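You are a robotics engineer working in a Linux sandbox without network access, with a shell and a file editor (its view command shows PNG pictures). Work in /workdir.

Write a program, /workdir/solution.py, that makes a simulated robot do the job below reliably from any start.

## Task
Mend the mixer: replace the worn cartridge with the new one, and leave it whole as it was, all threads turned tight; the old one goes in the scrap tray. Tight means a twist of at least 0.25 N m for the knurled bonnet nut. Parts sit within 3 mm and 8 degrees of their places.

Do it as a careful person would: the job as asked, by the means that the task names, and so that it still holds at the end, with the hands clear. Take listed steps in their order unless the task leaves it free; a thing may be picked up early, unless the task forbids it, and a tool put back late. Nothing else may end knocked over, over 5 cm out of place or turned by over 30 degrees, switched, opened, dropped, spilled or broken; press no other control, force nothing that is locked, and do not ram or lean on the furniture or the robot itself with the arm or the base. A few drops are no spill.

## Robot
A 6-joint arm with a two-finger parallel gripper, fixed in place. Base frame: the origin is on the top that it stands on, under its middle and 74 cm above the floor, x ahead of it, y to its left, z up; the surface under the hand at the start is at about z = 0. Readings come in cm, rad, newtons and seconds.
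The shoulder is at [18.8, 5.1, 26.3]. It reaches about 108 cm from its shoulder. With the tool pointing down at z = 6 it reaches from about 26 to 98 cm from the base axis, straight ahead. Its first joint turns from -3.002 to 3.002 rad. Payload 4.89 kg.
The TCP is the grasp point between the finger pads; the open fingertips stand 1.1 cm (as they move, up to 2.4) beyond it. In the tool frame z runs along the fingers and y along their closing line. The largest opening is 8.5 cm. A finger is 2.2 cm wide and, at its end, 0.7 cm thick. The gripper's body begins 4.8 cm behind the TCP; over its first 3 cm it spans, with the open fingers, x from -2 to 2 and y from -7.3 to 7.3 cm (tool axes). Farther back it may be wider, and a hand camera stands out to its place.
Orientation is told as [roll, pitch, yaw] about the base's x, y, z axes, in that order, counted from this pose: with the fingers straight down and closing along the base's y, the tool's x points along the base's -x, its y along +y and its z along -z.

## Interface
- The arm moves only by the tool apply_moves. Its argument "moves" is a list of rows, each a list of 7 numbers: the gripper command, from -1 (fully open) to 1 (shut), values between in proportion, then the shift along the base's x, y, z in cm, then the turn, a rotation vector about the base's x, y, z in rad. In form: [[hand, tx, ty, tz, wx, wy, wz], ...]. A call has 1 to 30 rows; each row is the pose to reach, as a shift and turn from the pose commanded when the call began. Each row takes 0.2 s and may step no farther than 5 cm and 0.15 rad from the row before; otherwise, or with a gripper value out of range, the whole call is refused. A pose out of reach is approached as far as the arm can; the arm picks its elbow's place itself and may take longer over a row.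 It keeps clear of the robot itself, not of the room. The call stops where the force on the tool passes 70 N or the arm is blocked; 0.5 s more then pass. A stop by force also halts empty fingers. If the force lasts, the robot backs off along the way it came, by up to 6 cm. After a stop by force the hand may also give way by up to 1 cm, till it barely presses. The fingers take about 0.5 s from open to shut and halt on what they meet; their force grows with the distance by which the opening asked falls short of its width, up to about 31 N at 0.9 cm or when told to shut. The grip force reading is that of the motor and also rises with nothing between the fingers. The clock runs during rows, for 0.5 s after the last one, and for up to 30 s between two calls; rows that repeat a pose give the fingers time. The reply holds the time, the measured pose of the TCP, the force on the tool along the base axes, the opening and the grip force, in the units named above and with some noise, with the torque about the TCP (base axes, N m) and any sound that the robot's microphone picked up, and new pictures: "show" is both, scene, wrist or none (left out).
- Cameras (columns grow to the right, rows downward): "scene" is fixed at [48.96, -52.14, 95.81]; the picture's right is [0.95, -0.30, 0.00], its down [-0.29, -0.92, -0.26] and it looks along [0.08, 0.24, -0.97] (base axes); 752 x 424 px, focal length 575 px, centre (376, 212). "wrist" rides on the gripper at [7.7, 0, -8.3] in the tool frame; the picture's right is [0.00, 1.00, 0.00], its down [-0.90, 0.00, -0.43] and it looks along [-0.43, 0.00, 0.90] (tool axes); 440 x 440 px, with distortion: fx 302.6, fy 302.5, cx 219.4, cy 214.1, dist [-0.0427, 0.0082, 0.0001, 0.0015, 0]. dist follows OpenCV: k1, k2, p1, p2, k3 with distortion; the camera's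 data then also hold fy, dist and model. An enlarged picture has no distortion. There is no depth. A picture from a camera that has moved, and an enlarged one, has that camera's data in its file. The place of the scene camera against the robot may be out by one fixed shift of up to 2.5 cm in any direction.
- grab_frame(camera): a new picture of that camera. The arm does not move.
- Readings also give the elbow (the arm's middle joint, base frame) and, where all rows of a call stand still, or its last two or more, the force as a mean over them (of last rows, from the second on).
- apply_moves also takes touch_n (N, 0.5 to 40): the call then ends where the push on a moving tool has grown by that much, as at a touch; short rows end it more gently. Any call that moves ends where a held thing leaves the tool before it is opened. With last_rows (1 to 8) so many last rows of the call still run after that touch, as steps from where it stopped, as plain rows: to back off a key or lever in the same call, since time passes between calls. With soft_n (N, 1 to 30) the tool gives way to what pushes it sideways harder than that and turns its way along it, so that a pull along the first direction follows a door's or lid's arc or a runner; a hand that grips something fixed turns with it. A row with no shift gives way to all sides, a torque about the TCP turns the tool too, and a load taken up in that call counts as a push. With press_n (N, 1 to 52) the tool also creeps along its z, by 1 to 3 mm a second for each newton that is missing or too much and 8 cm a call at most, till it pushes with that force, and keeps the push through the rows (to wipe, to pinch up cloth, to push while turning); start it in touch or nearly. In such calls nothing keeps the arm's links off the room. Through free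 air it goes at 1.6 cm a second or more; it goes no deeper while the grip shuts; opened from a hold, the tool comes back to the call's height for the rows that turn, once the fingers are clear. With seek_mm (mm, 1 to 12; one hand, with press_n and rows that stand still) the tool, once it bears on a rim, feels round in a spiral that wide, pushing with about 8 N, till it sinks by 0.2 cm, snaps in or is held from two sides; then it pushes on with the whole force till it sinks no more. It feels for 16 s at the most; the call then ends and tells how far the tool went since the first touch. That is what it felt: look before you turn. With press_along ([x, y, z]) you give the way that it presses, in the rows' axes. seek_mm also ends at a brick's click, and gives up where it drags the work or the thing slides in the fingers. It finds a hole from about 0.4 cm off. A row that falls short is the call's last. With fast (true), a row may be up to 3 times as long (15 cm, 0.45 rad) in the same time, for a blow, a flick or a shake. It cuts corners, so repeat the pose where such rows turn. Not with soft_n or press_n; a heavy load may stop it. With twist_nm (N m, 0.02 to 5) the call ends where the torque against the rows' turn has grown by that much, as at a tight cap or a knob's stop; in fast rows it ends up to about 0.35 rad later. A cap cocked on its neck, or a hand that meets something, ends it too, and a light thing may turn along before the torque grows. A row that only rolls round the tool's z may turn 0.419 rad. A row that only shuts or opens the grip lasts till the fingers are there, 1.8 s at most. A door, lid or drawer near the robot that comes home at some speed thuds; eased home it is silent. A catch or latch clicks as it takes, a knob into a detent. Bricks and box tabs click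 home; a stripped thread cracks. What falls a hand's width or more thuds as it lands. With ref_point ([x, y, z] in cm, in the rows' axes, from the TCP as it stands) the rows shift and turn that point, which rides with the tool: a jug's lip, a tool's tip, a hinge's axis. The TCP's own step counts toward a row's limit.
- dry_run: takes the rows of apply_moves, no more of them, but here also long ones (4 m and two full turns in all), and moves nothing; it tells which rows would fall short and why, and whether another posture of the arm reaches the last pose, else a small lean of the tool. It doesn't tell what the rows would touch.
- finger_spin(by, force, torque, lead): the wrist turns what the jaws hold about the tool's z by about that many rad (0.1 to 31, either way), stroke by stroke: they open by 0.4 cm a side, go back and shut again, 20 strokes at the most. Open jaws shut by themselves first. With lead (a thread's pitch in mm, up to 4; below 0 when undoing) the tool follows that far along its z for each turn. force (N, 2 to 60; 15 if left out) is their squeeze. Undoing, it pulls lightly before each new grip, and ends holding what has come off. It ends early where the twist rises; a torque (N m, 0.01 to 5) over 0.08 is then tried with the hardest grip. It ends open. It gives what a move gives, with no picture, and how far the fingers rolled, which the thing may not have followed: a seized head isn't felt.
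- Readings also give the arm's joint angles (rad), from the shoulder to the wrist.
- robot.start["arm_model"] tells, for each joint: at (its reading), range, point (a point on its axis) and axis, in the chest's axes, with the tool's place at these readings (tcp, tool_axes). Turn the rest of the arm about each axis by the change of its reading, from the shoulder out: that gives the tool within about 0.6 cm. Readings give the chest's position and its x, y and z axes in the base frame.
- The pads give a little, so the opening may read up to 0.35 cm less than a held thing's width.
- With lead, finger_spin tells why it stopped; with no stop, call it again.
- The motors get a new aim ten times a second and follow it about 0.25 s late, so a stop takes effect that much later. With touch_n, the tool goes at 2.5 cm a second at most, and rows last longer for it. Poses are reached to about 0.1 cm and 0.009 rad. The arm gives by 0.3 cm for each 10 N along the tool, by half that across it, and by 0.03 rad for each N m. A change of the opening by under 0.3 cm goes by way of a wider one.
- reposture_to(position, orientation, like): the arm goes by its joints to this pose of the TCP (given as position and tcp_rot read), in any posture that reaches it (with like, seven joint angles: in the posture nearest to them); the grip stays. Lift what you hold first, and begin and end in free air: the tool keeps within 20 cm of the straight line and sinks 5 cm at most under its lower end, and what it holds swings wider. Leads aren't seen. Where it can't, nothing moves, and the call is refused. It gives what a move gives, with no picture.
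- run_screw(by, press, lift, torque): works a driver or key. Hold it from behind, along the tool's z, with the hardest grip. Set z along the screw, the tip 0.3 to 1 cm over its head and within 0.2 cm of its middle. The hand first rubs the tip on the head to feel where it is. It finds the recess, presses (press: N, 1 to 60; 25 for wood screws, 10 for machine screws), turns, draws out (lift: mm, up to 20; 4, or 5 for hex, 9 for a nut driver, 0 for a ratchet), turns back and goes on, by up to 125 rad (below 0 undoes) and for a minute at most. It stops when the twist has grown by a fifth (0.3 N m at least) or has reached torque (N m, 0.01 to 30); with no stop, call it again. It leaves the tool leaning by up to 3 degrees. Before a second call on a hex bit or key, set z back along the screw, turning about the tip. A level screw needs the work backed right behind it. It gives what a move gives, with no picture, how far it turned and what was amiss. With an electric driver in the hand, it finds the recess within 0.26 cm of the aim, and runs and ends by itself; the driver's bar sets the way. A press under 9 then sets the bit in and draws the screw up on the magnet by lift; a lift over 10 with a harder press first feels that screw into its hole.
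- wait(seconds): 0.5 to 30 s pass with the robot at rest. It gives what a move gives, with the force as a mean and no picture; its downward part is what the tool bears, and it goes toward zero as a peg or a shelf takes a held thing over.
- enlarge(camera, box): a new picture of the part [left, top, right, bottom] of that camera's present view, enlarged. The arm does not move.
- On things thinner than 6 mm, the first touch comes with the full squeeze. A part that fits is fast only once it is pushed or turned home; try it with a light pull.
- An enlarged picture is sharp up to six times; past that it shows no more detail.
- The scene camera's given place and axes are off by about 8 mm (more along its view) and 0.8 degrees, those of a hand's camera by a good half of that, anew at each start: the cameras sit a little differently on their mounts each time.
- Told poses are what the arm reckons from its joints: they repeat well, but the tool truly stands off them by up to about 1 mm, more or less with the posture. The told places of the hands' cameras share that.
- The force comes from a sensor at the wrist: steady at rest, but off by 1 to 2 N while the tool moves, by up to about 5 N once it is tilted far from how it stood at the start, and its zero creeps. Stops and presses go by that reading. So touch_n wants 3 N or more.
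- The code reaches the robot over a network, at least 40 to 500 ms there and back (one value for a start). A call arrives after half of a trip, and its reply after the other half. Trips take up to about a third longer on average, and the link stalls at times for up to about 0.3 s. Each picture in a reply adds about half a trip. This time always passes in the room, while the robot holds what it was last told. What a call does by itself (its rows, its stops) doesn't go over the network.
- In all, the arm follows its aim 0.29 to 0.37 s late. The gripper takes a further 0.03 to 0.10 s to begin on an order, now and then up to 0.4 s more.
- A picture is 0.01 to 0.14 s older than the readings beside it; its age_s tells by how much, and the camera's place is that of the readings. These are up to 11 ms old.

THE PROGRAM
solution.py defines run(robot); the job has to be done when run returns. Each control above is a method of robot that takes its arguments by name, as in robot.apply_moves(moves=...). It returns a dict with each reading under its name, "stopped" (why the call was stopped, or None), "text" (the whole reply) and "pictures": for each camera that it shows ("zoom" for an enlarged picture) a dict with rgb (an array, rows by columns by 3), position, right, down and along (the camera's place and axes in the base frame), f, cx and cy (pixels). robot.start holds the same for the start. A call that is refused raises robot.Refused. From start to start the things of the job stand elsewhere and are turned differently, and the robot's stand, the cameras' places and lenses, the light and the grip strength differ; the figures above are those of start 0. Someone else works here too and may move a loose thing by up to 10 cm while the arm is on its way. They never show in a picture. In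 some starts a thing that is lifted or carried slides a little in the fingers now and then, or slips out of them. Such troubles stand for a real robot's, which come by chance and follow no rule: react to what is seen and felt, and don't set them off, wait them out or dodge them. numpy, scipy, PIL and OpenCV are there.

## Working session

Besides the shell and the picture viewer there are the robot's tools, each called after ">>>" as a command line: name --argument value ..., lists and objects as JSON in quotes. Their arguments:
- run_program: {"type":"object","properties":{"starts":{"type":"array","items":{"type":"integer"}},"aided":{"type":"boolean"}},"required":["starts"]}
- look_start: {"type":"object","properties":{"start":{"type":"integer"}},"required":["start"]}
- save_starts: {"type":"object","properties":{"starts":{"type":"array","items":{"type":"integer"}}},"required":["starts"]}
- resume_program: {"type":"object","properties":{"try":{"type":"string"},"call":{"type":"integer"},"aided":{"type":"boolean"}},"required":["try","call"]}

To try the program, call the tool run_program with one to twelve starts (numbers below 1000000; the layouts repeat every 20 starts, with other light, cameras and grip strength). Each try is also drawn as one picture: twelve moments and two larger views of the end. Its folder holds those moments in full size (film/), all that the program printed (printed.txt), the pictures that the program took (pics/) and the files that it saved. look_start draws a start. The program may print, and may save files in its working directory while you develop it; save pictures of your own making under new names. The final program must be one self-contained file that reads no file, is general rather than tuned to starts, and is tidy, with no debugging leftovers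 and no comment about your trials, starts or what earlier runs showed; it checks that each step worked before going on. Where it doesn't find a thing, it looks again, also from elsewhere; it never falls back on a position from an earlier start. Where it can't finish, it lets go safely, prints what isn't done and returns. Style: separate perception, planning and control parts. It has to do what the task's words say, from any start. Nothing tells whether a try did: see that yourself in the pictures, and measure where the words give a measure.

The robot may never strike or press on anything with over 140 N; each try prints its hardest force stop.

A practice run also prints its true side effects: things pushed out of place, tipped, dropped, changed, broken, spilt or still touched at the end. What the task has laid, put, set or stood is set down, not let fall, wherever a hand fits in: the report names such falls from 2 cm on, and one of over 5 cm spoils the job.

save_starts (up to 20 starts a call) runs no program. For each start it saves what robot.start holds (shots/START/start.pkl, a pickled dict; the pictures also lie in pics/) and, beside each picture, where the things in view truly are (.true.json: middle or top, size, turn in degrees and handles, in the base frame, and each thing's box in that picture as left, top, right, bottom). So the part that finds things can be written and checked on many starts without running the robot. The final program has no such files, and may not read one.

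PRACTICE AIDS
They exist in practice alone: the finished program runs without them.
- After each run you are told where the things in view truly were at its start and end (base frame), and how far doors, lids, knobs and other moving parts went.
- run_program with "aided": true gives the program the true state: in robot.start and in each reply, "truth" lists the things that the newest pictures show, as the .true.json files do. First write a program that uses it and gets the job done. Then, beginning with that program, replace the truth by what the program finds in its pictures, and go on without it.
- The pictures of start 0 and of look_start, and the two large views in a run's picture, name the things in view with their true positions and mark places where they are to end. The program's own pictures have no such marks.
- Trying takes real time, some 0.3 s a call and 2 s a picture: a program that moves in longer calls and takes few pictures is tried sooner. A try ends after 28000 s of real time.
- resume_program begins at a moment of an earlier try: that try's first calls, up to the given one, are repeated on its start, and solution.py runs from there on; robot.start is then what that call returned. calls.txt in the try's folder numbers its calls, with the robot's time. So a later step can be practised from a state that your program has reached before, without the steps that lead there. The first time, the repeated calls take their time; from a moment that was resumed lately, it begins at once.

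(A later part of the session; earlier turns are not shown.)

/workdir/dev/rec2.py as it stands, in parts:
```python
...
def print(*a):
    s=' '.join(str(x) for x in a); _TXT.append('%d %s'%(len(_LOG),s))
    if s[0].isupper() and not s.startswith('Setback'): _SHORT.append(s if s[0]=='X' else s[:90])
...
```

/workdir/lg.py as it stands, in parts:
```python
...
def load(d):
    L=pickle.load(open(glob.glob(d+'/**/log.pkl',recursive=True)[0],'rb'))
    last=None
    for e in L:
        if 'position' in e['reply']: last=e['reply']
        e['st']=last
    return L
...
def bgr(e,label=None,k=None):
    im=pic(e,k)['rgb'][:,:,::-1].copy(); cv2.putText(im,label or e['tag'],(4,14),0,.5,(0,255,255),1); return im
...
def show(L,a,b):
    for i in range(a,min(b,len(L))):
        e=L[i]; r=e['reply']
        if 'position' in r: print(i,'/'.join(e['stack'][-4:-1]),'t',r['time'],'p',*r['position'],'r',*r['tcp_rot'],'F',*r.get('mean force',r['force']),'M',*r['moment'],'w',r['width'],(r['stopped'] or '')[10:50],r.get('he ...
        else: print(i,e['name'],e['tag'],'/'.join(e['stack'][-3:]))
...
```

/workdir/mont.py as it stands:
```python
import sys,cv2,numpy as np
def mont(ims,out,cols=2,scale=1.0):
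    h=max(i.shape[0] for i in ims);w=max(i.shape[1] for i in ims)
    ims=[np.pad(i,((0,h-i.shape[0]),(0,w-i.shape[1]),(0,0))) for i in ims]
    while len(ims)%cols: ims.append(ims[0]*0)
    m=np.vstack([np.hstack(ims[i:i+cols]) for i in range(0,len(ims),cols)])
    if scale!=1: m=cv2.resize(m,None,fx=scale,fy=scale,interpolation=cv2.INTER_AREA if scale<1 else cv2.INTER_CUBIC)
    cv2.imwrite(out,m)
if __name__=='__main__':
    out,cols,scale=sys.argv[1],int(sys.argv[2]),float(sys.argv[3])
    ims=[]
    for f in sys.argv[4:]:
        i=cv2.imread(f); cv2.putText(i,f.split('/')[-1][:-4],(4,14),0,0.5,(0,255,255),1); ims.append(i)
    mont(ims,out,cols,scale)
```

```bash
cd /workdir; for s in 51 52 53 54 58; do echo == $s; grep -vE ' (pull|twist|spot [a-z ]*\[.* e0)' runs/014_start$s/trace.txt | grep -vE '^[0-9]+ (held|mixer|rest) .* c[01]\.[0-9]+ +-?$' | cut -c1-140 | sed 's/  */ /g'; done
```

```text
== 51
27 mixer [ 51.45 -27.76 0. ] -80.2
32 Setback with the lever: it slipped out of the fingers.
38 mixer lever [ 51.61 -27.65 11.23] yaw -81.1 sl 0.1 e0.15 c0.68 UNSURE OFF 2.2 true [51.8, -30.1, 10.5] tilt 75
44 rest lever [ 54.6 -29.97 1.93] yaw -79.6 sl 90.3 e0.31 c0.89 UNSURE OFF 9.8 true [51.8, -30.1, 10.5] tilt 75
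53 dry [ 51.5 -34.8 18.5] 1.54 0.0 would fall short: row 3, 4 (row 3: joint 6 at its end (1 is at the shoulder); short by 0.9 cm and 0.785 
54 dry [ 51.5 -34.8 18.5] 0.75 0.0 would fall short: row 3, 4 (row 3: joint 6 at its end (1 is at the shoulder); short by 1.7 cm and 1.588 
56 dry [ 51.5 -34.8 18.5] 1.54 0.0 would fall short: row 3, 4 (row 3: joint 6 at its end (1 is at the shoulder); short by 0.9 cm and 0.785 
62 rest lever [ 50.03 -29.76 1.87] yaw -82.7 sl 89.2 e0.25 c0.82 UNSURE OFF 9.4 true [51.8, -30.1, 10.5] tilt 75
69 rest lever [ 55.59 -28.8 2.01] yaw -168.0 sl 91.5 e0.25 c0.91 UNSURE OFF 9.1 true [51.8, -30.1, 10.5] tilt 75
70 dry [ 58. -28.3 18.5] 1.54 0.0 would fall short: row 3, 4 (row 3: joint 6 at its end (1 is at the shoulder); short by 0.5 cm and 0.96 r
77 rest lever [ 51.71 -27.5 1.98] yaw -21.4 sl 91.4 e0.26 c0.72 UNSURE OFF 9.9 true [51.8, -30.1, 10.5] tilt 75
101 rest lever [32.42 -5.94 2.55] yaw -83.1 sl 178.9 e0.31 c0.83 UNSURE OFF 29.7 true [51.8, -30.1, 10.5] tilt 75
108 rest lever [ 80.31 -36.66 2.52] yaw 59.9 sl 179.0 e0.27 c1.00 UNSURE OFF 31.7 true [51.8, -30.1, 10.5] tilt 75
114 rest lever [ 57.96 -15.54 2.58] yaw 135.2 sl 179.3 e0.37 c0.95 UNSURE OFF 19.6 true [51.8, -30.1, 10.5] tilt 75
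120 mixer lever [ 51.58 -27.7 11.29] yaw -80.6 sl 0.1 e0.18 c0.77 UNSURE OFF 2.2 true [51.8, -30.1, 10.5] tilt 75
120 Stopped, since the lever is nowhere to be seen. Not done: take off the lever; take off the dome; undo the bonnet nut; put the worn cartr
== 52
27 mixer [ 47.9 -24.19 0. ] -79.7
42 inj lever [ 31.9 -27.6 16. ] 16.4
43 Setback with the lever: it slipped out of the fingers.
49 rest lever [ 28.11 -31.32 2.56] yaw -34.9 sl 178.7 e0.17 c0.00 UNSURE OFF 16.8 true [30.7, -16.4, 1.3] tilt 180
64 righting 179 [ 32.5 -19.2 3.4] [197. -40. 70.]
75 Setback with the lever: it slipped out of the fingers.
81 rest lever [ 42.5 -25.97 2.49] yaw -165.4 sl 179.5 e0.06 c0.25 UNSURE OFF 9.8 true [35.4, -17.8, 1.3] tilt 0
100 Setback with the lever: the arm did not arrive (stopped in row 17: the force on the tool changed by as much as was asked; the commanded 
107 rest lever [ 41.08 -13.23 2.52] yaw -146.2 sl 180.0 e0.03 c0.36 UNSURE OFF 3.9 true [40.8, -12.0, 1.3] tilt 0
192 Setback with the nut: it slipped out of the fingers.
279 in new cartridge -0.14 []
310 inj nut [ 47.9 -24.2 14.5] 0.0
311 Setback with the nut: it slipped out of the fingers.
335 in nut -0.08 []
404 inj dome [ 47.9 -24.2 17. ] 0.1
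405 Setback with the dome: it slipped out of the fingers.
426 in dome 0.02 ['snap']
456 in lever -0.01 ['snap']
463 The mixer is mended.
== 53
27 mixer [ 40.81 -10.03 0. ] -80.0
37 inj lever [ 37.7 -29.3 18.9] 19.6
38 Setback with the lever: it slipped out of the fingers.
44 rest lever [ 38.21 -34.03 2.53] yaw 114.9 sl 179.8 e0.09 c0.00 UNSURE OFF 15.3 true [30.0, -17.4, 1.3] tilt 0
87 inj dome [ 40.8 -10.1 18.6] 0.1
88 Setback with the dome: it slipped out of the fingers.
94 mixer dome [ 40.91 -10.13 9.41] yaw -80.0 sl 0.0 e0.50 c0.97 UNSURE OFF 0.1 true [41.0, -10.2, 10.6] tilt 10
100 rest dome [ 43.33 -10.3 2.5 ] yaw -44.7 sl 89.4 e0.31 c0.87 UNSURE OFF 8.3 true [41.0, -10.2, 10.6] tilt 10
114 rest dome [ 69.15 -45.69 2.55] yaw 12.0 sl 90.0 e0.22 c1.00 UNSURE OFF 47.1 true [41.0, -10.2, 10.6] tilt 10
120 rest dome [ 42.1 -12.87 2.6 ] yaw 108.7 sl 90.8 e0.31 c0.90 UNSURE OFF 8.6 true [41.0, -10.2, 10.6] tilt 10
122 dry [45.8 -9.5 18.5] -2.99 0.0 would fall short: row 3, 4 (row 3: joint 6 at its end (1 is at the shoulder); short by 0.7 cm and 0.803 r
123 dry [45.8 -9.5 18.5] -2.99 0.0 would fall short: row 3, 4 (row 3: joint 6 at its end (1 is at the shoulder); short by 0.7 cm and 0.803 r
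125 dry [45.8 -9.5 18.5] -2.2 0.0 would fall short: row 3, 4 (row 3: joint 6 at its end (1 is at the shoulder); short by 1.3 cm and 1.606 ra
131 rest dome [42.89 -9.46 0. ] yaw -0.0 sl 0.4 e0.28 c0.84 UNSURE OFF 9.6 true [41.0, -10.2, 10.6] tilt 10
137 rest dome [ 36.46 -10.81 2.57] yaw 100.0 sl 88.9 e0.45 c0.99 UNSURE OFF 8.7 true [41.0, -10.2, 10.6] tilt 10
142 dry [ 19.1 -13.9 38. ] -4.56 0.3 would fall short: row 2, 3, 4 (row 2: joint 6 at its end (1 is at the shoulder); short by 4.0 cm and 1
154 dry [18.6 28.9 18.5] 0.94 0.0 would fall short: row 3, 4 (row 3: the arm would meet the robot's body; short by 5.3 cm and 0.07 rad; anot
155 dry [18.6 28.9 18.5] 1.73 0.0 would fall short: row 3, 4 (row 3: the arm would meet the robot's body; short by 6.0 cm and 0.017 rad; ano
156 dry [18.6 28.9 18.5] 0.16 0.0 would fall short: row 3, 4 (row 3: the arm would meet the robot's body; short by 4.8 cm and 0.122 rad; ano
157 dry [18.6 28.9 18.5] 2.51 0.0 would fall short: row 3, 4 (row 3: the arm would meet the robot's body; short by 6.3 cm and 0.087 rad; ano
158 dry [18.6 28.9 18.5] -0.63 0.0 would fall short: row 3, 4 (row 3: the arm would meet the robot's body; short by 4.5 cm and 0.175 rad; an
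159 dry [18.6 28.9 18.5] -1.42 0.0 would fall short: row 3, 4 (row 3: the arm would meet the robot's body; short by 4.2 cm and 0.209 rad; an
160 dry [18.6 28.9 18.5] -2.2 0.0 would fall short: row 3, 4 (row 3: the arm would meet the robot's body; short by 9.2 cm and 2.129 rad; ano
167 rest dome [35.65 20.89 2.55] yaw 133.7 sl 89.7 e0.43 c0.95 UNSURE OFF 33.2 true [41.0, -10.2, 10.6] tilt 10
173 rest dome [47.92 10.08 2.54] yaw 133.5 sl 89.7 e0.42 c1.00 UNSURE OFF 23.9 true [41.0, -10.2, 10.6] tilt 10
180 rest dome [56.43 -8.48 2.55] yaw -34.6 sl 89.2 e0.28 c0.70 UNSURE OFF 16.8 true [41.0, -10.2, 10.6] tilt 10
185 mixer dome [40.85 -9.97 8.58] yaw -80.0 sl 0.1 e0.59 c0.85 OFF 0.8 true [41.0, -10.2, 10.6] tilt 10
190 held dome [-0.2 -0.05 1.72] yaw -80.1 sl 2.4 e0.48 c0.95 UNSURE OFF 0.2 true [40.9, -10.2, 14.1] tilt 10
195 held dome [-0.2 -0.02 1.73] yaw -80.3 sl 9.1 e0.72 c1.00 OFF 0.4 true [48.9, -29.2, 18.4] tilt 10
240 dry [ 28.8 -32.5 2.4] -4.08 0.0 would fall short: row 2, 3, 4 (row 2: joint 6 at its end (1 is at the shoulder); short by 4.7 cm and 2
241 dry [ 28.8 -32.5 2.4] -3.56 0.0 would fall short: row 2, 3, 4 (row 2: joint 6 at its end (1 is at the shoulder); short by 5.2 cm and 2
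244 Setback with the nut: it slipped out of the fingers.
260 dry [ 28.8 -32.6 2.3] -4.09 0.0 would fall short: row 2, 3, 4 (row 2: joint 6 at its end (1 is at the shoulder); short by 4.7 cm and 2
261 dry [ 28.8 -32.6 2.3] -3.57 0.0 would fall short: row 2, 3, 4 (row 2: joint 6 at its end (1 is at the shoulder); short by 5.1 cm and 2
326 inj new cartridge [45.8 -9.7 20.3] 5.0
327 Setback with the new cartridge: it slipped out of the fingers.
329 dry [45.8 -9.8 18.5] -2.44 0.0 would fall short: row 3, 4 (row 3: joint 6 at its end (1 is at the shoulder); short by 0.2 cm and 1.344 r
330 dry [45.8 -9.8 18.5] -3.23 0.0 would fall short: row 3, 4 (row 3: joint 6 at its end (1 is at the shoulder); short by 0.1 cm and 0.559 r
332 dry [45.8 -9.8 18.5] -3.23 0.0 would fall short: row 3, 4 (row 3: joint 6 at its end (1 is at the shoulder); short by 0.1 cm and 0.559 r
338 rest new c [ 43.16 -11.67 0.08] yaw 42.1 sl 0.7 e0.16 c0.69 UNSURE OFF 13.9 true [57.0, -9.8, 1.8] tilt 90
353 dry [58.1 -9.6 3.3] -3.14 0.17 would fall short: row 3, 4 (row 3: joint 6 at its end (1 is at the shoulder); short by 0.3 cm and 0.524 
354 dry [58.4 -9.6 3.4] -3.14 0.0 would fall short: row 3, 4 (row 3: joint 6 at its end (1 is at the shoulder); short by 0.3 cm and 0.506 r
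355 dry [58.1 -9.6 3.8] -3.14 0.17 would fall short: row 3, 4 (row 3: joint 6 at its end (1 is at the shoulder); short by 0.3 cm and 0.524 
356 dry [58.4 -9.6 3.9] -3.14 0.0 would fall short: row 3, 4 (row 3: joint 6 at its end (1 is at the shoulder); short by 0.3 cm and 0.506 r
357 righting 90 [58.1 -9.6 3.3] [ 0. -10. -40.]
385 dry [ 54.8 -12.2 3.3] -2.08 0.0 would fall short: row 3, 4 (row 3: joint 6 at its end (1 is at the shoulder); short by 0.1 cm and 1.65
386 dry [ 54.8 -12.2 3.8] -2.08 0.0 would fall short: row 3, 4 (row 3: joint 6 at its end (1 is at the shoulder); short by 0.1 cm and 1.65
387 dry [ 54.7 -12.5 3.3] -2.08 0.17 would fall short: row 3, 4 (row 3: joint 6 at its end (1 is at the shoulder); short by 0.1 cm and 1.6
388 dry [ 54.9 -12. 3.3] -2.08 -0.17 would fall short: row 3, 4 (row 3: joint 6 at its end (1 is at the shoulder); short by 0.1 cm and 1.
389 dry [ 54.7 -12.5 3.8] -2.08 0.17 would fall short: row 3, 4 (row 3: joint 6 at its end (1 is at the shoulder); short by 0.1 cm and 1.6
390 dry [ 54.9 -12. 3.8] -2.08 -0.17 would fall short: row 3, 4 (row 3: joint 6 at its end (1 is at the shoulder); short by 0.1 cm and 1.
391 dry [ 54.5 -12.7 3.2] -2.08 0.35 would fall short: row 3, 4 (row 3: joint 6 at its end (1 is at the shoulder); short by 0.1 cm and 1.6
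392 righting 91 [ 54.9 -12. 3.3] [ 61. 10. -40.]
416 dry [ 55.2 -11.3 3.3] -2.0 0.17 would fall short: row 3, 4 (row 3: joint 6 at its end (1 is at the shoulder); short by 0.3 cm and 1.74
417 dry [ 55.3 -11.1 3.3] -2.0 0.0 would fall short: row 3, 4 (row 3: joint 6 at its end (1 is at the shoulder); short by 0.3 cm and 1.728
418 dry [ 55.2 -11.3 3.8] -2.0 0.17 would fall short: row 3, 4 (row 3: joint 6 at its end (1 is at the shoulder); short by 0.3 cm and 1.74
419 dry [ 55.4 -10.8 3.3] -2.0 -0.17 would fall short: row 3, 4 (row 3: joint 6 at its end (1 is at the shoulder); short by 0.3 cm and 1.6
420 dry [ 55.3 -11.1 3.8] -2.0 0.0 would fall short: row 3, 4 (row 3: joint 6 at its end (1 is at the shoulder); short by 0.3 cm and 1.728
421 dry [ 55.4 -10.8 3.8] -2.0 -0.17 would fall short: row 3, 4 (row 3: joint 6 at its end (1 is at the shoulder); short by 0.3 cm and 1.6
422 righting 91 [ 55.3 -11.1 3.3] [ 65. 0. -40.]
446 dry [ 55.6 -12. 3.3] -2.01 0.17 would fall short: row 3, 4 (row 3: joint 6 at its end (1 is at the shoulder); short by 0.2 cm and 1.7
447 dry [ 55.7 -11.7 3.3] -2.01 0.0 would fall short: row 3, 4 (row 3: joint 6 at its end (1 is at the shoulder); short by 0.2 cm and 1.71
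448 dry [ 55.8 -11.5 3.3] -2.01 -0.17 would fall short: row 3, 4 (row 3: joint 6 at its end (1 is at the shoulder); short by 0.2 cm and 1.
449 dry [ 55.6 -12. 3.8] -2.01 0.17 would fall short: row 3, 4 (row 3: joint 6 at its end (1 is at the shoulder); short by 0.2 cm and 1.7
450 dry [ 55.7 -11.7 3.8] -2.01 0.0 would fall short: row 3, 4 (row 3: joint 6 at its end (1 is at the shoulder); short by 0.2 cm and 1.71
451 dry [ 55.5 -12.2 3.2] -2.01 0.35 would fall short: row 3, 4 (row 3: joint 6 at its end (1 is at the shoulder); short by 0.2 cm and 1.7
452 dry [ 55.8 -11.5 3.8] -2.01 -0.17 would fall short: row 3, 4 (row 3: joint 6 at its end (1 is at the shoulder); short by 0.2 cm and 1.
453 righting 91 [ 55.8 -11.5 3.3] [ 65. 10. -40.]
477 dry [ 55.9 -11.8 3.3] -2.0 0.17 would fall short: row 3, 4 (row 3: joint 6 at its end (1 is at the shoulder); short by 0.2 cm and 1.74
478 dry [ 56. -11.5 3.3] -2.0 0.0 would fall short: row 3, 4 (row 3: joint 6 at its end (1 is at the shoulder); short by 0.2 cm and 1.71 
479 dry [ 55.9 -11.8 3.8] -2.0 0.17 would fall short: row 3, 4 (row 3: joint 6 at its end (1 is at the shoulder); short by 0.2 cm and 1.74
480 dry [ 56.1 -11.3 3.3] -2.0 -0.17 would fall short: row 3, 4 (row 3: joint 6 at its end (1 is at the shoulder); short by 0.3 cm and 1.6
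481 dry [ 55.8 -12. 3.2] -2.0 0.35 would fall short: row 3, 4 (row 3: joint 6 at its end (1 is at the shoulder); short by 0.2 cm and 1.76
482 dry [ 56. -11.5 3.8] -2.0 0.0 would fall short: row 3, 4 (row 3: joint 6 at its end (1 is at the shoulder); short by 0.2 cm and 1.71 
483 righting 91 [ 56.1 -11.3 3.3] [ 66. 10. -40.]
506 dry [ 56.2 -11.7 3.3] -2.09 0.17 would fall short: row 3, 4 (row 3: joint 6 at its end (1 is at the shoulder); short by 0.2 cm and 1.6
507 dry [ 56.2 -11.7 3.8] -2.09 0.17 would fall short: row 3, 4 (row 3: joint 6 at its end (1 is at the shoulder); short by 0.2 cm and 1.6
508 dry [ 56.3 -11.5 3.3] -2.09 0.0 would fall short: row 3, 4 (row 3: joint 6 at its end (1 is at the shoulder); short by 0.3 cm and 1.62
509 dry [ 56.4 -11.3 3.3] -2.09 -0.17 would fall short: row 3, 4 (row 3: joint 6 at its end (1 is at the shoulder); short by 0.3 cm and 1.
510 dry [ 56.3 -11.5 3.8] -2.09 0.0 would fall short: row 3, 4 (row 3: joint 6 at its end (1 is at the shoulder); short by 0.3 cm and 1.62
511 dry [ 56.4 -11.3 3.8] -2.09 -0.17 would fall short: row 3, 4 (row 3: joint 6 at its end (1 is at the shoulder); short by 0.3 cm and 1.
512 righting 91 [ 56.4 -11.3 3.3] [ 60. 10. -40.]
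529 Setback with the new cartridge: it does not stay upright.
537 dry [ 54.7 -10.6 3.3] -1.58 -0.17 would fall short: row 3, 4 (row 3: joint 6 at its end (1 is at the shoulder); short by 0.3 cm and 2.
538 dry [ 54.7 -10.8 3.3] -1.58 0.0 would fall short: row 3, 4 (row 3: joint 6 at its end (1 is at the shoulder); short by 0.3 cm and 2.14
539 dry [ 54.7 -10.6 3.8] -1.58 -0.17 would fall short: row 3, 4 (row 3: joint 6 at its end (1 is at the shoulder); short by 0.3 cm and 2.
540 dry [ 54.7 -10.8 3.8] -1.58 0.0 would fall short: row 3, 4 (row 3: joint 6 at its end (1 is at the shoulder); short by 0.3 cm and 2.14
541 dry [ 54.7 -11.1 3.3] -1.58 0.17 would fall short: row 3, 4 (row 3: joint 6 at its end (1 is at the shoulder); short by 0.2 cm and 2.1
542 dry [ 54.7 -11.1 3.8] -1.58 0.17 would fall short: row 3, 4 (row 3: joint 6 at its end (1 is at the shoulder); short by 0.2 cm and 2.1
543 dry [ 54.7 -10.3 3.2] -1.58 -0.35 would fall short: row 3, 4 (row 3: joint 6 at its end (1 is at the shoulder); short by 0.4 cm and 2.
544 dry [ 54.7 -11.4 3.2] -1.58 0.35 would fall short: row 3, 4 (row 3: joint 6 at its end (1 is at the shoulder); short by 0.3 cm and 2.1
545 righting 91 [ 54.7 -10.6 3.3] [ 89. 10. -40.]
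566 dry [ 54.3 -14. 18.5] -3.15 0.0 would fall short: row 3, 4 (row 3: joint 6 at its end (1 is at the shoulder); short by 0.5 cm and 0.73
573 righting 91 [ 52.2 -10.9 3.3] [321. -10. 70.]
618 in new cartridge 2.9 []
622 in new cartridge 0.09 []
661 in nut 1.0 []
664 in nut 0.05 []
709 dry [ 48.8 -29.6 2.3] -1.79 0.0 would fall short: row 3, 4 (row 3: joint 6 at its end (1 is at the shoulder); short by 0.2 cm and 2.28
727 inj dome [ 43.8 -17.4 18.5] 7.9
728 Setback with the dome: it slipped out of the fingers.
730 dry [ 43.8 -17.4 18.5] -3.36 0.0 would fall short: row 3, 4 (row 3: joint 6 at its end (1 is at the shoulder); short by 0.2 cm and 0.61
736 rest dome [ 41.94 -13.97 2.58] yaw -82.7 sl 89.9 e0.17 c0.89 UNSURE OFF 12.3 true [46.8, -24.7, 1.2] tilt 0
765 in dome 1.72 []
768 in dome 0.2 ['snap']
792 inj lever [ 40. -21. 18.7] 11.0
793 Setback with the lever: it slipped out of the fingers.
800 rest lever [ 43. -18.63 2.51] yaw -163.0 sl 179.8 e0.08 c0.26 UNSURE OFF 15.7 true [51.7, -30.0, 1.3] tilt 0
829 in lever 0.0 ['snap']
836 The mixer is mended.
== 54
27 mixer [ 47.94 -31.16 0. ] -80.0
35 inj lever [ 48. -31.2 17.2] 0.0
36 Setback with the lever: it slipped out of the fingers.
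65 inj dome [ 47.9 -31.2 13.5] 0.0
66 Setback with the dome: it slipped out of the fingers.
130 dry [ 40.4 -43.2 2.4] -3.8 0.0 would fall short: row 2, 3, 4 (row 2: joint 6 at its end (1 is at the shoulder); short by 2.8 cm and 2.
133 inj nut [ 47.9 -31.2 18.8] 0.0
134 Setback with the nut: it slipped out of the fingers.
153 dry [ 40.4 -43.2 2.5] -3.8 0.0 would fall short: row 2, 3, 4 (row 2: joint 6 at its end (1 is at the shoulder); short by 2.8 cm and 2.
157 spot refused [ 40.4 -43.2 2.5]
177 inj worn cartridge [ 50.2 -35.9 18.9] 5.3
178 Setback with the worn cartridge: it slipped out of the fingers.
185 rest worn [ 48.1 -34.16 1.72] yaw 102.9 sl 90.2 e0.19 c0.40 UNSURE OFF 9.3 true [48.0, -31.4, 10.1] tilt 0
200 rest worn [ 57.81 -39.08 1.79] yaw -11.3 sl 90.6 e0.16 c0.94 UNSURE OFF 16.6 true [48.0, -31.4, 10.1] tilt 0
206 rest worn [ 51.56 -40.62 0. ] yaw 1.5 sl 0.8 e0.14 c0.75 UNSURE OFF 12.1 true [48.0, -31.4, 10.1] tilt 0
212 rest worn [ 4.923e+01 -4.554e+01 1.000e-02] yaw 1.5 sl 1.0 e0.20 c0.91 UNSURE OFF 15.8 true [48.0, -31.4, 10.1] tilt 0
234 dry [ 63.9 -31.2 18.5] -3.25 0.0 would fall short: row 3, 4 (row 3: joint 6 at its end (1 is at the shoulder); short by 1.7 cm and 0.68
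240 rest worn [ 63.94 -31.27 -0.09] yaw -17.5 sl 0.1 e0.72 c0.13 UNSURE OFF 17.5 true [48.0, -31.4, 10.1] tilt 0
242 dry [45.9 0.8 18.5] -3.25 0.0 would fall short: row 3, 4 (row 3: joint 6 at its end (1 is at the shoulder); short by 0.7 cm and 0.297 r
249 rest worn [43.62 1.46 1.73] yaw 132.1 sl 89.7 e0.14 c0.34 UNSURE OFF 36.2 true [48.0, -31.4, 10.1] tilt 0
250 dry [25.4 7.3 18.5] 1.46 0.0 would fall short: row 3 (row 3: the arm would meet the robot's body; short by 0.4 cm and 0.017 rad; no cle
251 dry [25.4 7.3 18.5] -3.25 0.0 would fall short: row 2, 3, 4 (row 2: joint 6 at its end (1 is at the shoulder); short by 3.8 cm and 2.11
253 dry [25.4 7.3 18.5] -2.47 0.0 would fall short: row 3, 4 (row 3: joint 6 at its end (1 is at the shoulder); short by 1.9 cm and 1.082 r
259 rest worn [27.41 5.54 1.75] yaw -124.3 sl 90.1 e0.23 c0.07 UNSURE OFF 46.0 true [48.0, -31.4, 10.1] tilt 0
292 rest worn [ 54.34 -43.69 0.2 ] yaw -1.8 sl 0.1 e0.52 c0.99 OFF 0.3 true [54.4, -43.9, 3.7] tilt 0
325 in new cartridge -0.1 []
347 Setback with the nut: the fingers shut to 3.2 cm and not to 4.6 cm.
354 rest nut [ 45.31 -56.38 2.31] yaw 78.7 sl 89.9 e0.07 c0.00 UNSURE OFF 6.2 true [50.9, -60.1, 0.8] tilt 0
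382 inj nut [ 50.9 -60. 15. ] 29.0
383 Setback with the nut: it slipped out of the fingers.
409 in nut -0.05 []
470 inj dome [ 34. -32.2 7.5] 13.9
471 Setback with the dome: it slipped out of the fingers.
473 dry [ 34. -32.2 18.5] -3.35 0.0 would fall short: row 3, 4 (row 3: joint 6 at its end (1 is at the shoulder); short by 0.8 cm and 1.04
504 in dome 0.04 ['snap']
527 inj lever [ 47.9 -31.2 18.8] 0.1
528 Setback with the lever: it slipped out of the fingers.
534 mixer lever [ 47.88 -31.27 11.31] yaw -79.9 sl 0.0 e0.14 c0.52 UNSURE OFF 24.0 true [49.4, -13.3, 1.3] tilt 180
535 dry [ 48.5 -34.4 18.5] 1.74 0.0 would fall short: row 3, 4 (row 3: joint 6 at its end (1 is at the shoulder); short by 0.2 cm and 0.541
537 dry [ 48.5 -34.4 18.5] 1.74 0.0 would fall short: row 3, 4 (row 3: joint 6 at its end (1 is at the shoulder); short by 0.2 cm and 0.541
538 dry [ 48.5 -34.4 18.5] 0.96 0.0 would fall short: row 3, 4 (row 3: joint 6 at its end (1 is at the shoulder); short by 0.4 cm and 1.326
540 dry [ 48.5 -34.4 18.5] 0.96 0.0 would fall short: row 3, 4 (row 3: joint 6 at its end (1 is at the shoulder); short by 0.4 cm and 1.326
546 rest lever [ 50.32 -33.1 1.94] yaw -86.8 sl 89.1 e0.25 c0.95 UNSURE OFF 23.1 true [49.4, -13.3, 1.3] tilt 180
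561 righting 180 [ 49. -15.8 3.3] [321. -40. 70.]
586 rest lever [ 48.53 -13.51 2.47] yaw -65.5 sl 179.2 e0.32 c0.61 UNSURE OFF 1.0 true [50.7, -16.0, 1.3] tilt 180
601 righting 179 [ 47.9 -14. 3.4] [ 41. -40. 70.]
625 rest lever [ 49.17 -15.24 1.91] yaw -138.8 sl 90.2 e0.50 c0.92 UNSURE 
640 righting 90 [ 48.6 -14.7 3.4] [310. -20. 60.]
642 Setback with the lever: the arm did not arrive (stopped in row 9: the force on the tool changed by as much as was asked; the commanded p
649 righting 90 [ 48.6 -14.7 3.3] [310. -20. 60.]
674 dry [ 49.9 -16.2 2.5] -2.57 0.0 would fall short: row 3, 4 (row 3: joint 6 at its end (1 is at the shoulder); short by 0.8 cm and 1.29
690 in lever -0.0 ['snap']
698 The mixer is mended.
== 58
27 mixer [ 55.01 -17.15 0. ] -79.9
38 inj lever [ 41.7 -19.9 18.9] 13.6
39 Setback with the lever: it slipped out of the fingers.
45 rest lever [ 36.29 -23.29 2.51] yaw -33.7 sl 179.6 e0.14 c0.00 UNSURE OFF 16.4 true [36.1, -8.9, 1.3] tilt 180
54 dry [36.1 -9. 18.5] 1.82 0.0 would fall short: row 3, 4 (row 3: joint 6 at its end (1 is at the shoulder); short by 1.3 cm and 0.698 rad
61 righting 179 [ 39. -10.6 3.4] [437. -40. 70.]
72 dry [49.6 -2.1 2.4] -2.32 1.22 would fall short: row 3, 4 (row 3: the arm would meet the robot's body; short by 2.4 cm and 1.92 rad; ano
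77 spot refused [44.8 -5.1 2.4]
77 Stopped, since there is no free spot for the lever. Not done: take off the lever; take off the dome; undo the bonnet nut; put the worn ca
81 held lever [-0.22 0.01 1.35] yaw -12.1 sl 143.4 e0.90 c0.00 UNSURE 
```

```bash
cd /workdir && python - <<'E'
from lg import *
L=load('runs/014_start51'); show(L,27,38)
print(L[30]['reply']['text'][:400]); print(L[30]['kw'])
ims=[bgr(e,str(i)) for i,e in enumerate(L[:62]) if i>30 and e['reply']['pictures']]
mont(ims[:8],'v/a.png',4)
B=load('runs/014_start53'); show(B,236,246); print(B[242]['kw'])
E
```

```text
27 try_move/glide/_send t 36.3 p 51.46 -27.75 16.41 r -0.002 0.0 -1.403 F 0.2 0.0 -0.1 M 0.0 0.03 0.01 w 5.6  
28 try_move/glide/_send t 38.2 p 51.44 -27.77 14.04 r -0.002 0.0 -1.4 F 0.3 0.0 -0.1 M 0.0 0.02 0.0 w 5.6  
29 squeeze/fingers/_send t 39.5 p 51.49 -27.75 14.09 r 0.0 0.0 -1.4 F 1.81 0.43 0.77 M -0.01 0.02 0.0 w 3.8  
30 try_move/glide/_send t 42.5 p 51.44 -27.73 17.53 r 0.0 -0.002 -1.4 F 0.2 0.0 -0.2 M 0.0 0.02 -0.01 w 2.41  row 9: the held thing left the tool; th pop
31 take_off/move/try_move t 44.6 p 51.44 -27.73 17.54 r 0.0 -0.002 -1.4 F 0.24 -0.04 -0.3 M 0.0 0.07 -0.02 w 2.41  
32 try_move/glide/_send t 45.8 p 51.45 -27.72 21.31 r 0.002 -0.002 -1.4 F 0.1 -0.2 0.0 M 0.05 0.01 -0.02 w 8.52  
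33 try_move/glide/_send t 48.9 p 51.45 -27.73 21.27 r -0.002 -0.002 -2.972 F 0.2 0.0 -0.1 M 0.01 0.03 -0.01 w 8.52  
34 enlarge  on_mixer/_close_ups/close_up
35 roll/glide/_send t 51.4 p 51.46 -27.73 21.26 r 0.002 -0.004 -0.175 F 0.5 -0.1 0.1 M 0.02 0.06 0.0 w 8.52  
36 roll/glide/_send t 52.3 p 51.46 -27.73 21.25 r 0.002 -0.003 0.169 F 0.2 0.1 -0.1 M 0.0 0.04 -0.02 w 8.52  
37 enlarge  on_mixer/_close_ups/close_up
time: 42.5
position: [51.44, -27.73, 17.53]
tcp_rot: [0.0, -0.002, -1.4]
force: [0.2, 0.0, -0.2]
moment: [0.0, 0.02, -0.01]
width: 2.41
finger_force: 0.0
joint angles: [-0.803, 0.278, 0.0, 1.998, 2.279, 1.571, 0.599]
elbow: [14.57, -7.9, 67.19]
joints allow a turn about the tool's z of: [2.443, -3.665]
chest position: [0.01, -0.01, 26.31]
chest axes: [[1.0, 0.0, 0.0], [0.0, 1.0, 0.0], [0.0, 0.0, 1
{'moves': [[0.43529411764705883, 0.0, 0.0, 0.3888888888888893, 0.0, 0.0, 0.0], [0.43529411764705883, 0.0, 0.0, 0.7777777777777768, 0.0, 0.0, 0.0], [0.43529411764705883, 0.0, 0.0, 1.166666666666666, 0.0, 0.0, 0.0], [0.43529411764705883, 0.0, 0.0, 1.5555555555555554, 0.0, 0.0, 0.0], [0.43529411764705883, 0.0, 0.0, 1.9444444444444429, 0.0, 0.0, 0.0], [0.43529411764705883, 0.0, 0.0, 2.333333333333334, 0.0, 0.0, 0.0], [0.43529411764705883, 0.0, 0.0, 2.7222222222222197, 0.0, 0.0, 0.0], [0.43529411764705883, 0.0, 0.0, 3.111111111111109, 0.0, 0.0, 0.0], [0.43529411764705883, 0.0, 0.0, 3.4999999999999982, 0.0, 0.0, 0.0]]}
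236 unscrew/glide/_send t 355.9 p 40.82 -9.99 12.1 r 0.002 -0.002 2.198 F -0.34 0.3 -1.09 M 0.01 0.0 -0.02 w 4.68  
237 try_move/glide/_send t 358.4 p 40.76 -10.03 15.57 r 0.002 -0.002 2.198 F 0.1 0.7 -1.5 M -0.05 0.02 -0.03 w 4.68  
238 enlarge  take_off/check_load/close_up
239 dry_run  <genexpr>/within_reach/would_arrive
240 dry_run  <genexpr>/within_reach/would_arrive
241 dry_run  <genexpr>/within_reach/would_arrive
242 try_move/glide/_send t 360.2 p 40.78 -10.02 18.7 r 0.002 0.0 2.198 F 0.1 -0.2 0.4 M 0.06 0.0 -0.02 w 3.16  
243 travel/move/try_move t 362.3 p 40.79 -10.03 18.72 r 0.002 -0.002 2.198 F 0.07 -0.15 -0.04 M 0.07 0.01 -0.02 w 3.16  
244 try_move/glide/_send t 363.8 p 40.83 -10.05 20.42 r 0.002 -0.002 2.199 F -0.4 0.6 -0.9 M -0.04 -0.06 -0.03 w 8.48  
245 try_move/glide/_send t 368.7 p 40.83 -10.06 20.38 r -0.003 -0.002 -0.735 F -0.3 0.3 0.0 M -0.01 -0.04 -0.01 w 8.48  
{'moves': [[0.24705882352941178, 0.0, 0.0, 1.5610224996495603, 0.0, 0.0, 0.0], [0.24705882352941178, 0.0, 0.0, 3.1220449992991206, 0.0, 0.0, 0.0]]}
```

View /workdir/v/a.png

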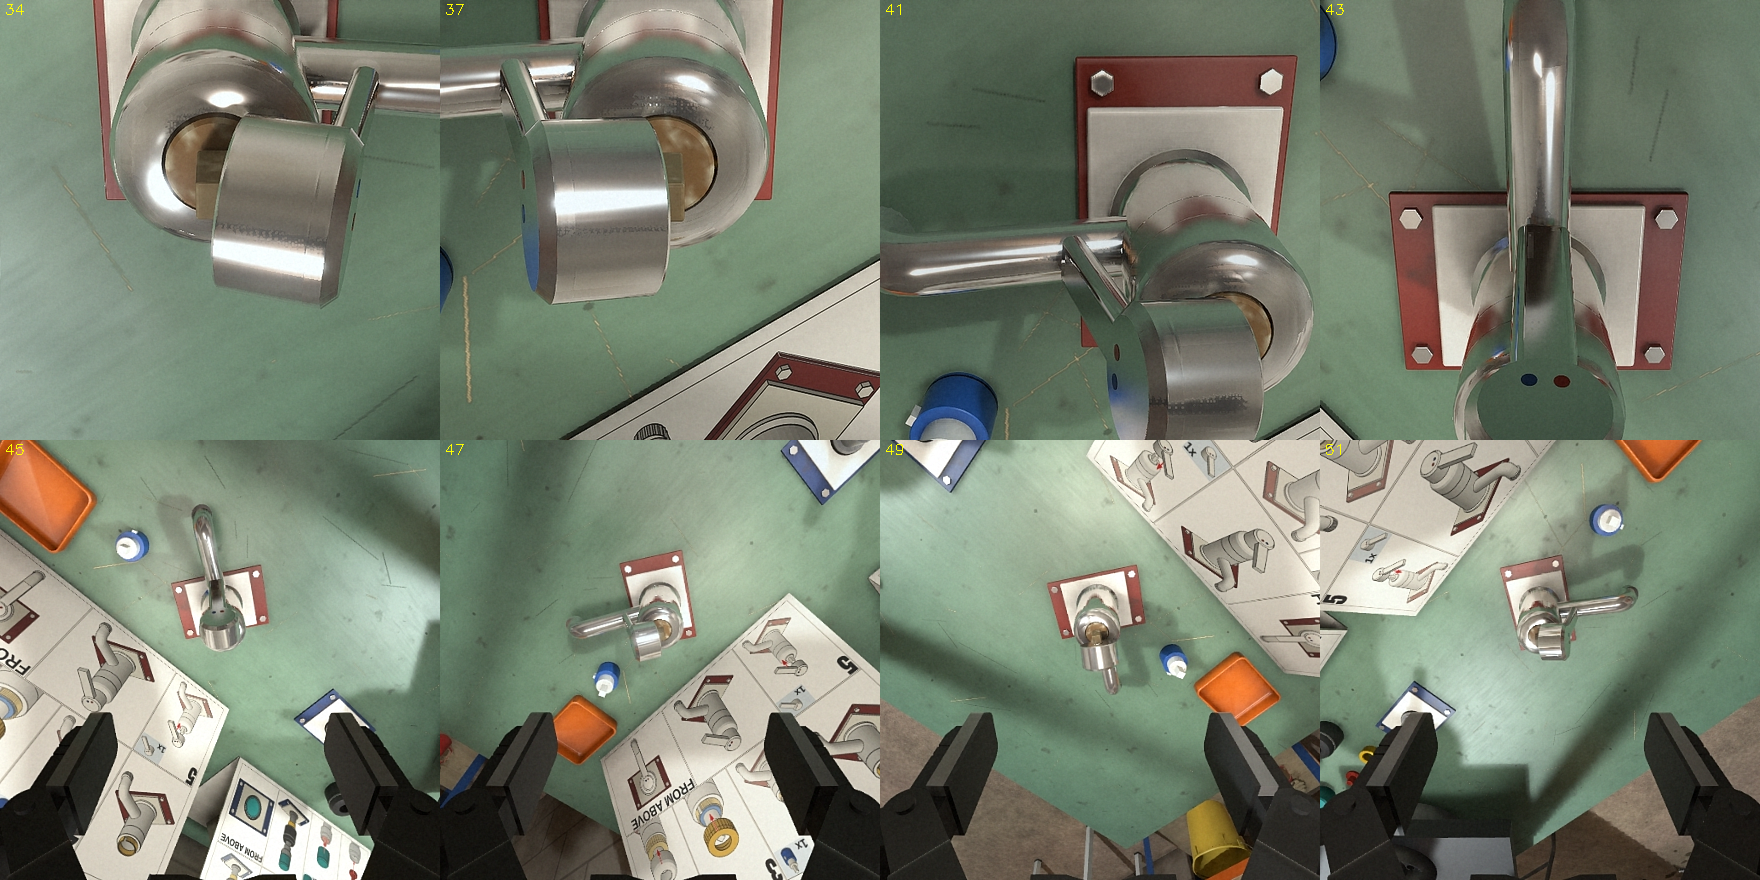

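```bash
cd /workdir && cat > tr.sh <<'E'
#!/bin/bash
for d in "$@"; do echo == $d; grep -vE ' (pull|twist|dry|spot [a-z ]*\[.* e0)' $d/trace.txt | grep -vE '^[0-9]+ (held|mixer|rest) .* c[01]\.[0-9]+ +-?$' | grep -vE ' in [a-z ]+ -?0\.[012]|mixer \[|rest .*UNSURE OFF ([4-9]|[0-9][0-9])\.' | sed 's/  */ /g; s/Setback with the //; s/out of the fingers//' | cut -c1-130 ; done
E
chmod +x tr.sh; ./tr.sh runs/014_start5[5679]; grep spot runs/014_start57/trace.txt | tail -12
```

```text
== runs/014_start55
55 inj dome [ 41.8 -45.2 16.7] 21.0
56 dome: it slipped .
125 inj nut [ 40.8 -24.3 15.2] 0.1
126 nut: it slipped .
181 rest worn [ 62.29 -38.59 0.15] yaw 7.0 sl 0.1 e0.67 c0.84 OFF 0.3 true [62.3, -38.7, 3.7] tilt 0
205 inj new cartridge [ 45.2 -26.6 20.2] 4.9
206 new cartridge: it slipped .
355 inj dome [ 40.8 -24.2 18.6] 0.1
356 dome: it slipped .
362 mixer dome [ 40.88 -24.21 8.65] yaw -80.0 sl 0.0 e0.48 c0.08 UNSURE OFF 20.7 true [22.1, -23.1, 1.2] tilt 180
384 righting 179 [ 22.9 -22.8 2.7] [203. -40. 70.]
391 dome: it slipped .
398 righting 179 [ 22. -24. 2.8] [ 68. -40. 70.]
420 rest dome [ 37.05 -50.79 2.56] yaw -129.1 sl 89.7 e0.17 c0.67 UNSURE OFF 1.8 true [34.9, -50.3, 1.2] tilt 180
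435 righting 179 [ 34.3 -49.8 2.7] [315. -40. 70.]
459 rest dome [ 35.61 -51.13 2.59] yaw 72.6 sl 91.4 e0.16 c0.68 UNSURE OFF 2.9 true [34.5, -50.3, 1.2] tilt 180
474 righting 178 [ 35.2 -50.4 2.8] [180. -40. 70.]
482 dome: it slipped .
489 righting 90 [ 34.8 -50.6 3.7] [199. -30. 50.]
533 in dome 1.67 []
556 lever: it slipped .
597 The mixer is mended.
== runs/014_start56
58 inj dome [49.4 -6.6 18.6] 14.2
59 dome: it slipped .
83 rest dome [48.24 9.06 2.55] yaw 36.2 sl 89.0 e0.28 c1.00 UNSURE OFF 1.5 true [48.5, 6.6, 2.6] tilt 40
143 rest dome [45.54 10.94 2.52] yaw 134.7 sl 87.9 e0.50 c0.97 OFF 5.6 true [48.5, 6.6, 2.6] tilt 40
151 righting 88 [45.9 11.3 3.8] [ 45. -10. -40.]
155 dome: the arm did not arrive (stopped in row 5: the force on the tool changed by as much as was asked; the commanded pose now 
300 inj new cartridge [ 58.3 -26.8 20.3] 9.2
301 new cartridge: it slipped .
349 inj nut [ 45.4 -34.7 18.6] 15.3
350 nut: it slipped .
367 nut: the fingers shut to 3.2 cm and not to 4.6 cm.
471 inj dome [49.3 -6.7 16.7] 14.1
472 dome: it slipped .
526 inj lever [ 48.7 -21.2 18.8] 2.8
527 lever: it slipped .
575 righting 179 [ 36. -12.3 3.4] [415. -40. 70.]
598 rest lever [ 34.77 -28.84 1.95] yaw 50.0 sl 90.3 e0.42 c0.97 UNSURE 
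626 rest lever [ 34.79 -28.79 1.92] yaw 52.3 sl 88.7 e0.51 c0.74 UNSURE 
641 rest lever [ 34.79 -28.89 1.98] yaw 49.4 sl 90.7 e0.44 c0.95 UNSURE 
676 rest lever [48.24 10.97 2.51] yaw 136.0 sl 178.1 e0.59 c0.93 OFF 40.1 true [35.9, -25.6, 1.5] tilt 90
677 righting 178 [47.9 10.1 3.4] [429. -40. 70.]
681 lever: the arm did not arrive (stopped in row 29: the force on the tool changed by as much as was asked; the commanded pose no
717 rest lever [ 34.82 -28.87 1.93] yaw 49.0 sl 90.5 e0.40 c0.91 UNSURE 
728 rest lever [ 34.83 -28.84 1.86] yaw 52.7 sl 89.9 e0.55 c0.77 UNSURE 
779 rest lever [57.48 6.4 1.96] yaw -55.3 sl 90.6 e0.52 c1.00 OFF 36.3 true [35.9, -25.6, 1.5] tilt 90
780 righting 91 [56.8 5.9 3.4] [ 35. -20. 70.]
784 lever: the arm did not arrive (stopped in row 28: the force on the tool changed by as much as was asked; the commanded pose no
812 rest lever [ 34.83 -28.81 1.85] yaw 52.2 sl 89.3 e0.53 c0.81 UNSURE 
832 righting 90 [ 34.2 -28.4 3.4] [320. -20. 60.]
855 rest lever [ 35.66 -30.15 -0. ] yaw 62.1 sl 0.7 e0.53 c0.78 UNSURE OFF 0.4 true [37.5, -27.5, 1.3] tilt 0
890 The mixer is mended.
== runs/014_start57
36 inj lever [ 37.1 -28.6 18.9] 6.0
37 lever: it slipped .
58 righting 90 [ 46.2 -46.8 3.3] [246. -20. 60.]
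161 inj nut [ 41. -24.1 18.7] 0.0
162 nut: it slipped .
216 rest worn [ 59.93 -31.42 0.24] yaw 8.1 sl 0.2 e0.66 c0.96 OFF 0.4 true [59.9, -31.7, 3.7] tilt 0
342 inj dome [ 40.8 -27. 18.6] 2.9
343 dome: it slipped .
351 rest dome [ 44.49 -25.15 2.56] yaw -69.2 sl 89.7 e0.29 c0.98 UNSURE OFF 389.3 true [-338.7, -14.1, -71.4] tilt 90
366 rest dome [ 60.12 -32.38 2.57] yaw 145.9 sl 90.2 e0.30 c0.67 UNSURE OFF 437.7 true [-369.9, -7.0, -71.4] tilt 90
372 rest dome [ 45.24 -22.05 2.55] yaw -80.8 sl 88.6 e0.33 c0.93 UNSURE OFF 420.8 true [-369.9, -7.0, -71.4] tilt 90
378 rest dome [ 38.57 -20.6 2.56] yaw 10.2 sl 88.3 e0.49 c0.97 UNSURE OFF 415.6 true [-369.9, -7.0, -71.4] tilt 90
409 rest dome [35.63 6.82 2.52] yaw 134.8 sl 88.1 e0.48 c0.95 UNSURE OFF 413.3 true [-369.9, -7.0, -71.4] tilt 90
415 rest dome [48.65 -2.3 2.55] yaw 155.7 sl 89.1 e0.35 c1.00 UNSURE OFF 425.6 true [-369.9, -7.0, -71.4] tilt 90
424 rest dome [20.99 -7.43 2.54] yaw 134.2 sl 89.4 e0.60 c0.92 OFF 398.7 true [-369.9, -7.0, -71.4] tilt 90
424 Stopped, since the dome lies where the hand cannot get at it. Not done: fit the dome; fit the lever.
== runs/014_start59
103 inj nut [ 22. -36.7 16.8] 22.7
104 nut: it slipped .
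147 inj worn cartridge [ 40.9 -24.2 19.5] 0.1
148 worn cartridge: it slipped .
158 held worn [-0. 0.07 5.63] yaw -80.1 sl 0.0 e0.50 c0.98 OFF 0.2 true [41.0, -24.5, 15.4] tilt 5
162 held worn [-0. 0.04 5.59] yaw -80.0 sl 0.1 e0.55 c1.00 OFF 0.2 true [63.9, -32.8, 20.3] tilt 5
166 held worn [-0. 0.07 5.61] yaw -79.8 sl 0.0 e0.52 c1.00 OFF 0.2 true [63.9, -32.5, 22.7] tilt 5
180 rest worn [ 63.87 -32.23 0.17] yaw 10.1 sl 0.2 e0.73 c0.89 OFF 0.3 true [63.9, -32.4, 3.7] tilt 0
201 inj new cartridge [ 55.5 -38.6 20.3] 20.5
202 new cartridge: it slipped .
261 inj nut [ 21.9 -36.6 13.1] 22.7
262 nut: it slipped .
288 in nut 0.92 []
351 inj dome [ 41.4 -33.2 18.5] 9.0
352 dome: it slipped .
401 rest lever [ 31.75 -39.52 2.53] yaw 99.5 sl 179.3 e0.36 c0.51 UNSURE OFF 3.4 true [30.5, -33.0, 1.3] tilt 0
424 inj lever [ 38.8 -25.2 18.7] 2.4
425 lever: it slipped .
431 mixer lever [ 40.83 -24.24 11.36] yaw -80.5 sl 0.0 e0.14 c0.56 UNSURE OFF 17.1 true [32.4, -18.2, 1.3] tilt 180
459 righting 180 [ 31.7 -22.2 3.4] [423. -40. 70.]
481 rest lever [ 22.62 -37.71 1.89] yaw 47.8 sl 89.6 e0.37 c0.76 UNSURE OFF 1.0 true [23.1, -35.2, 1.5] tilt 90
495 rest lever [ 21.95 -38.53 1.91] yaw 47.4 sl 90.3 e0.45 c0.87 UNSURE 
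502 righting 90 [ 21.4 -38. 3.3] [320. -20. 60.]
504 lever: the arm did not arrive (stopped in row 9: the force on the tool changed by as much as was asked; the commanded pose now
511 righting 90 [ 21.4 -38. 3.3] [320. -20. 60.]
530 rest lever [ 27.72 -38.56 0. ] yaw 38.0 sl 0.7 e0.37 c0.88 UNSURE OFF 0.4 true [30.6, -36.4, 1.3] tilt 0
568 The mixer is mended.
360 spot dome [ 63.9 -33.1] 0.27 e0.37 c0.91
360 spot dome [ 63.9 -28.6] 0.15 e0.30 c0.83
360 spot dome [ 42.4 -34.1] 0.11 e0.42 c0.65
360 spot dome [ 35.9 -22.6] 0.11 e0.36 c0.87
360 spot dome [ 44.4 -21.1] 0.1 e0.38 c0.90
360 spot dome [ 37.4 -27.6] 0.1 e0.28 c0.92
396 spot dome [19.4 14.4] 0.53 e0.59 c1.00
403 spot dome [37.9  6.9] 0.51 e0.56 c1.00
409 spot dome [24.9 -5.1] 0.48 e0.51 c0.78
409 spot dome [20.9  1.4] 0.47 e0.28 c0.99
409 spot dome [46.4  0.9] 0.45 e0.45 c1.00
409 spot dome [ -3.6 -22.6] 0.42 e0.33 c0.92
```

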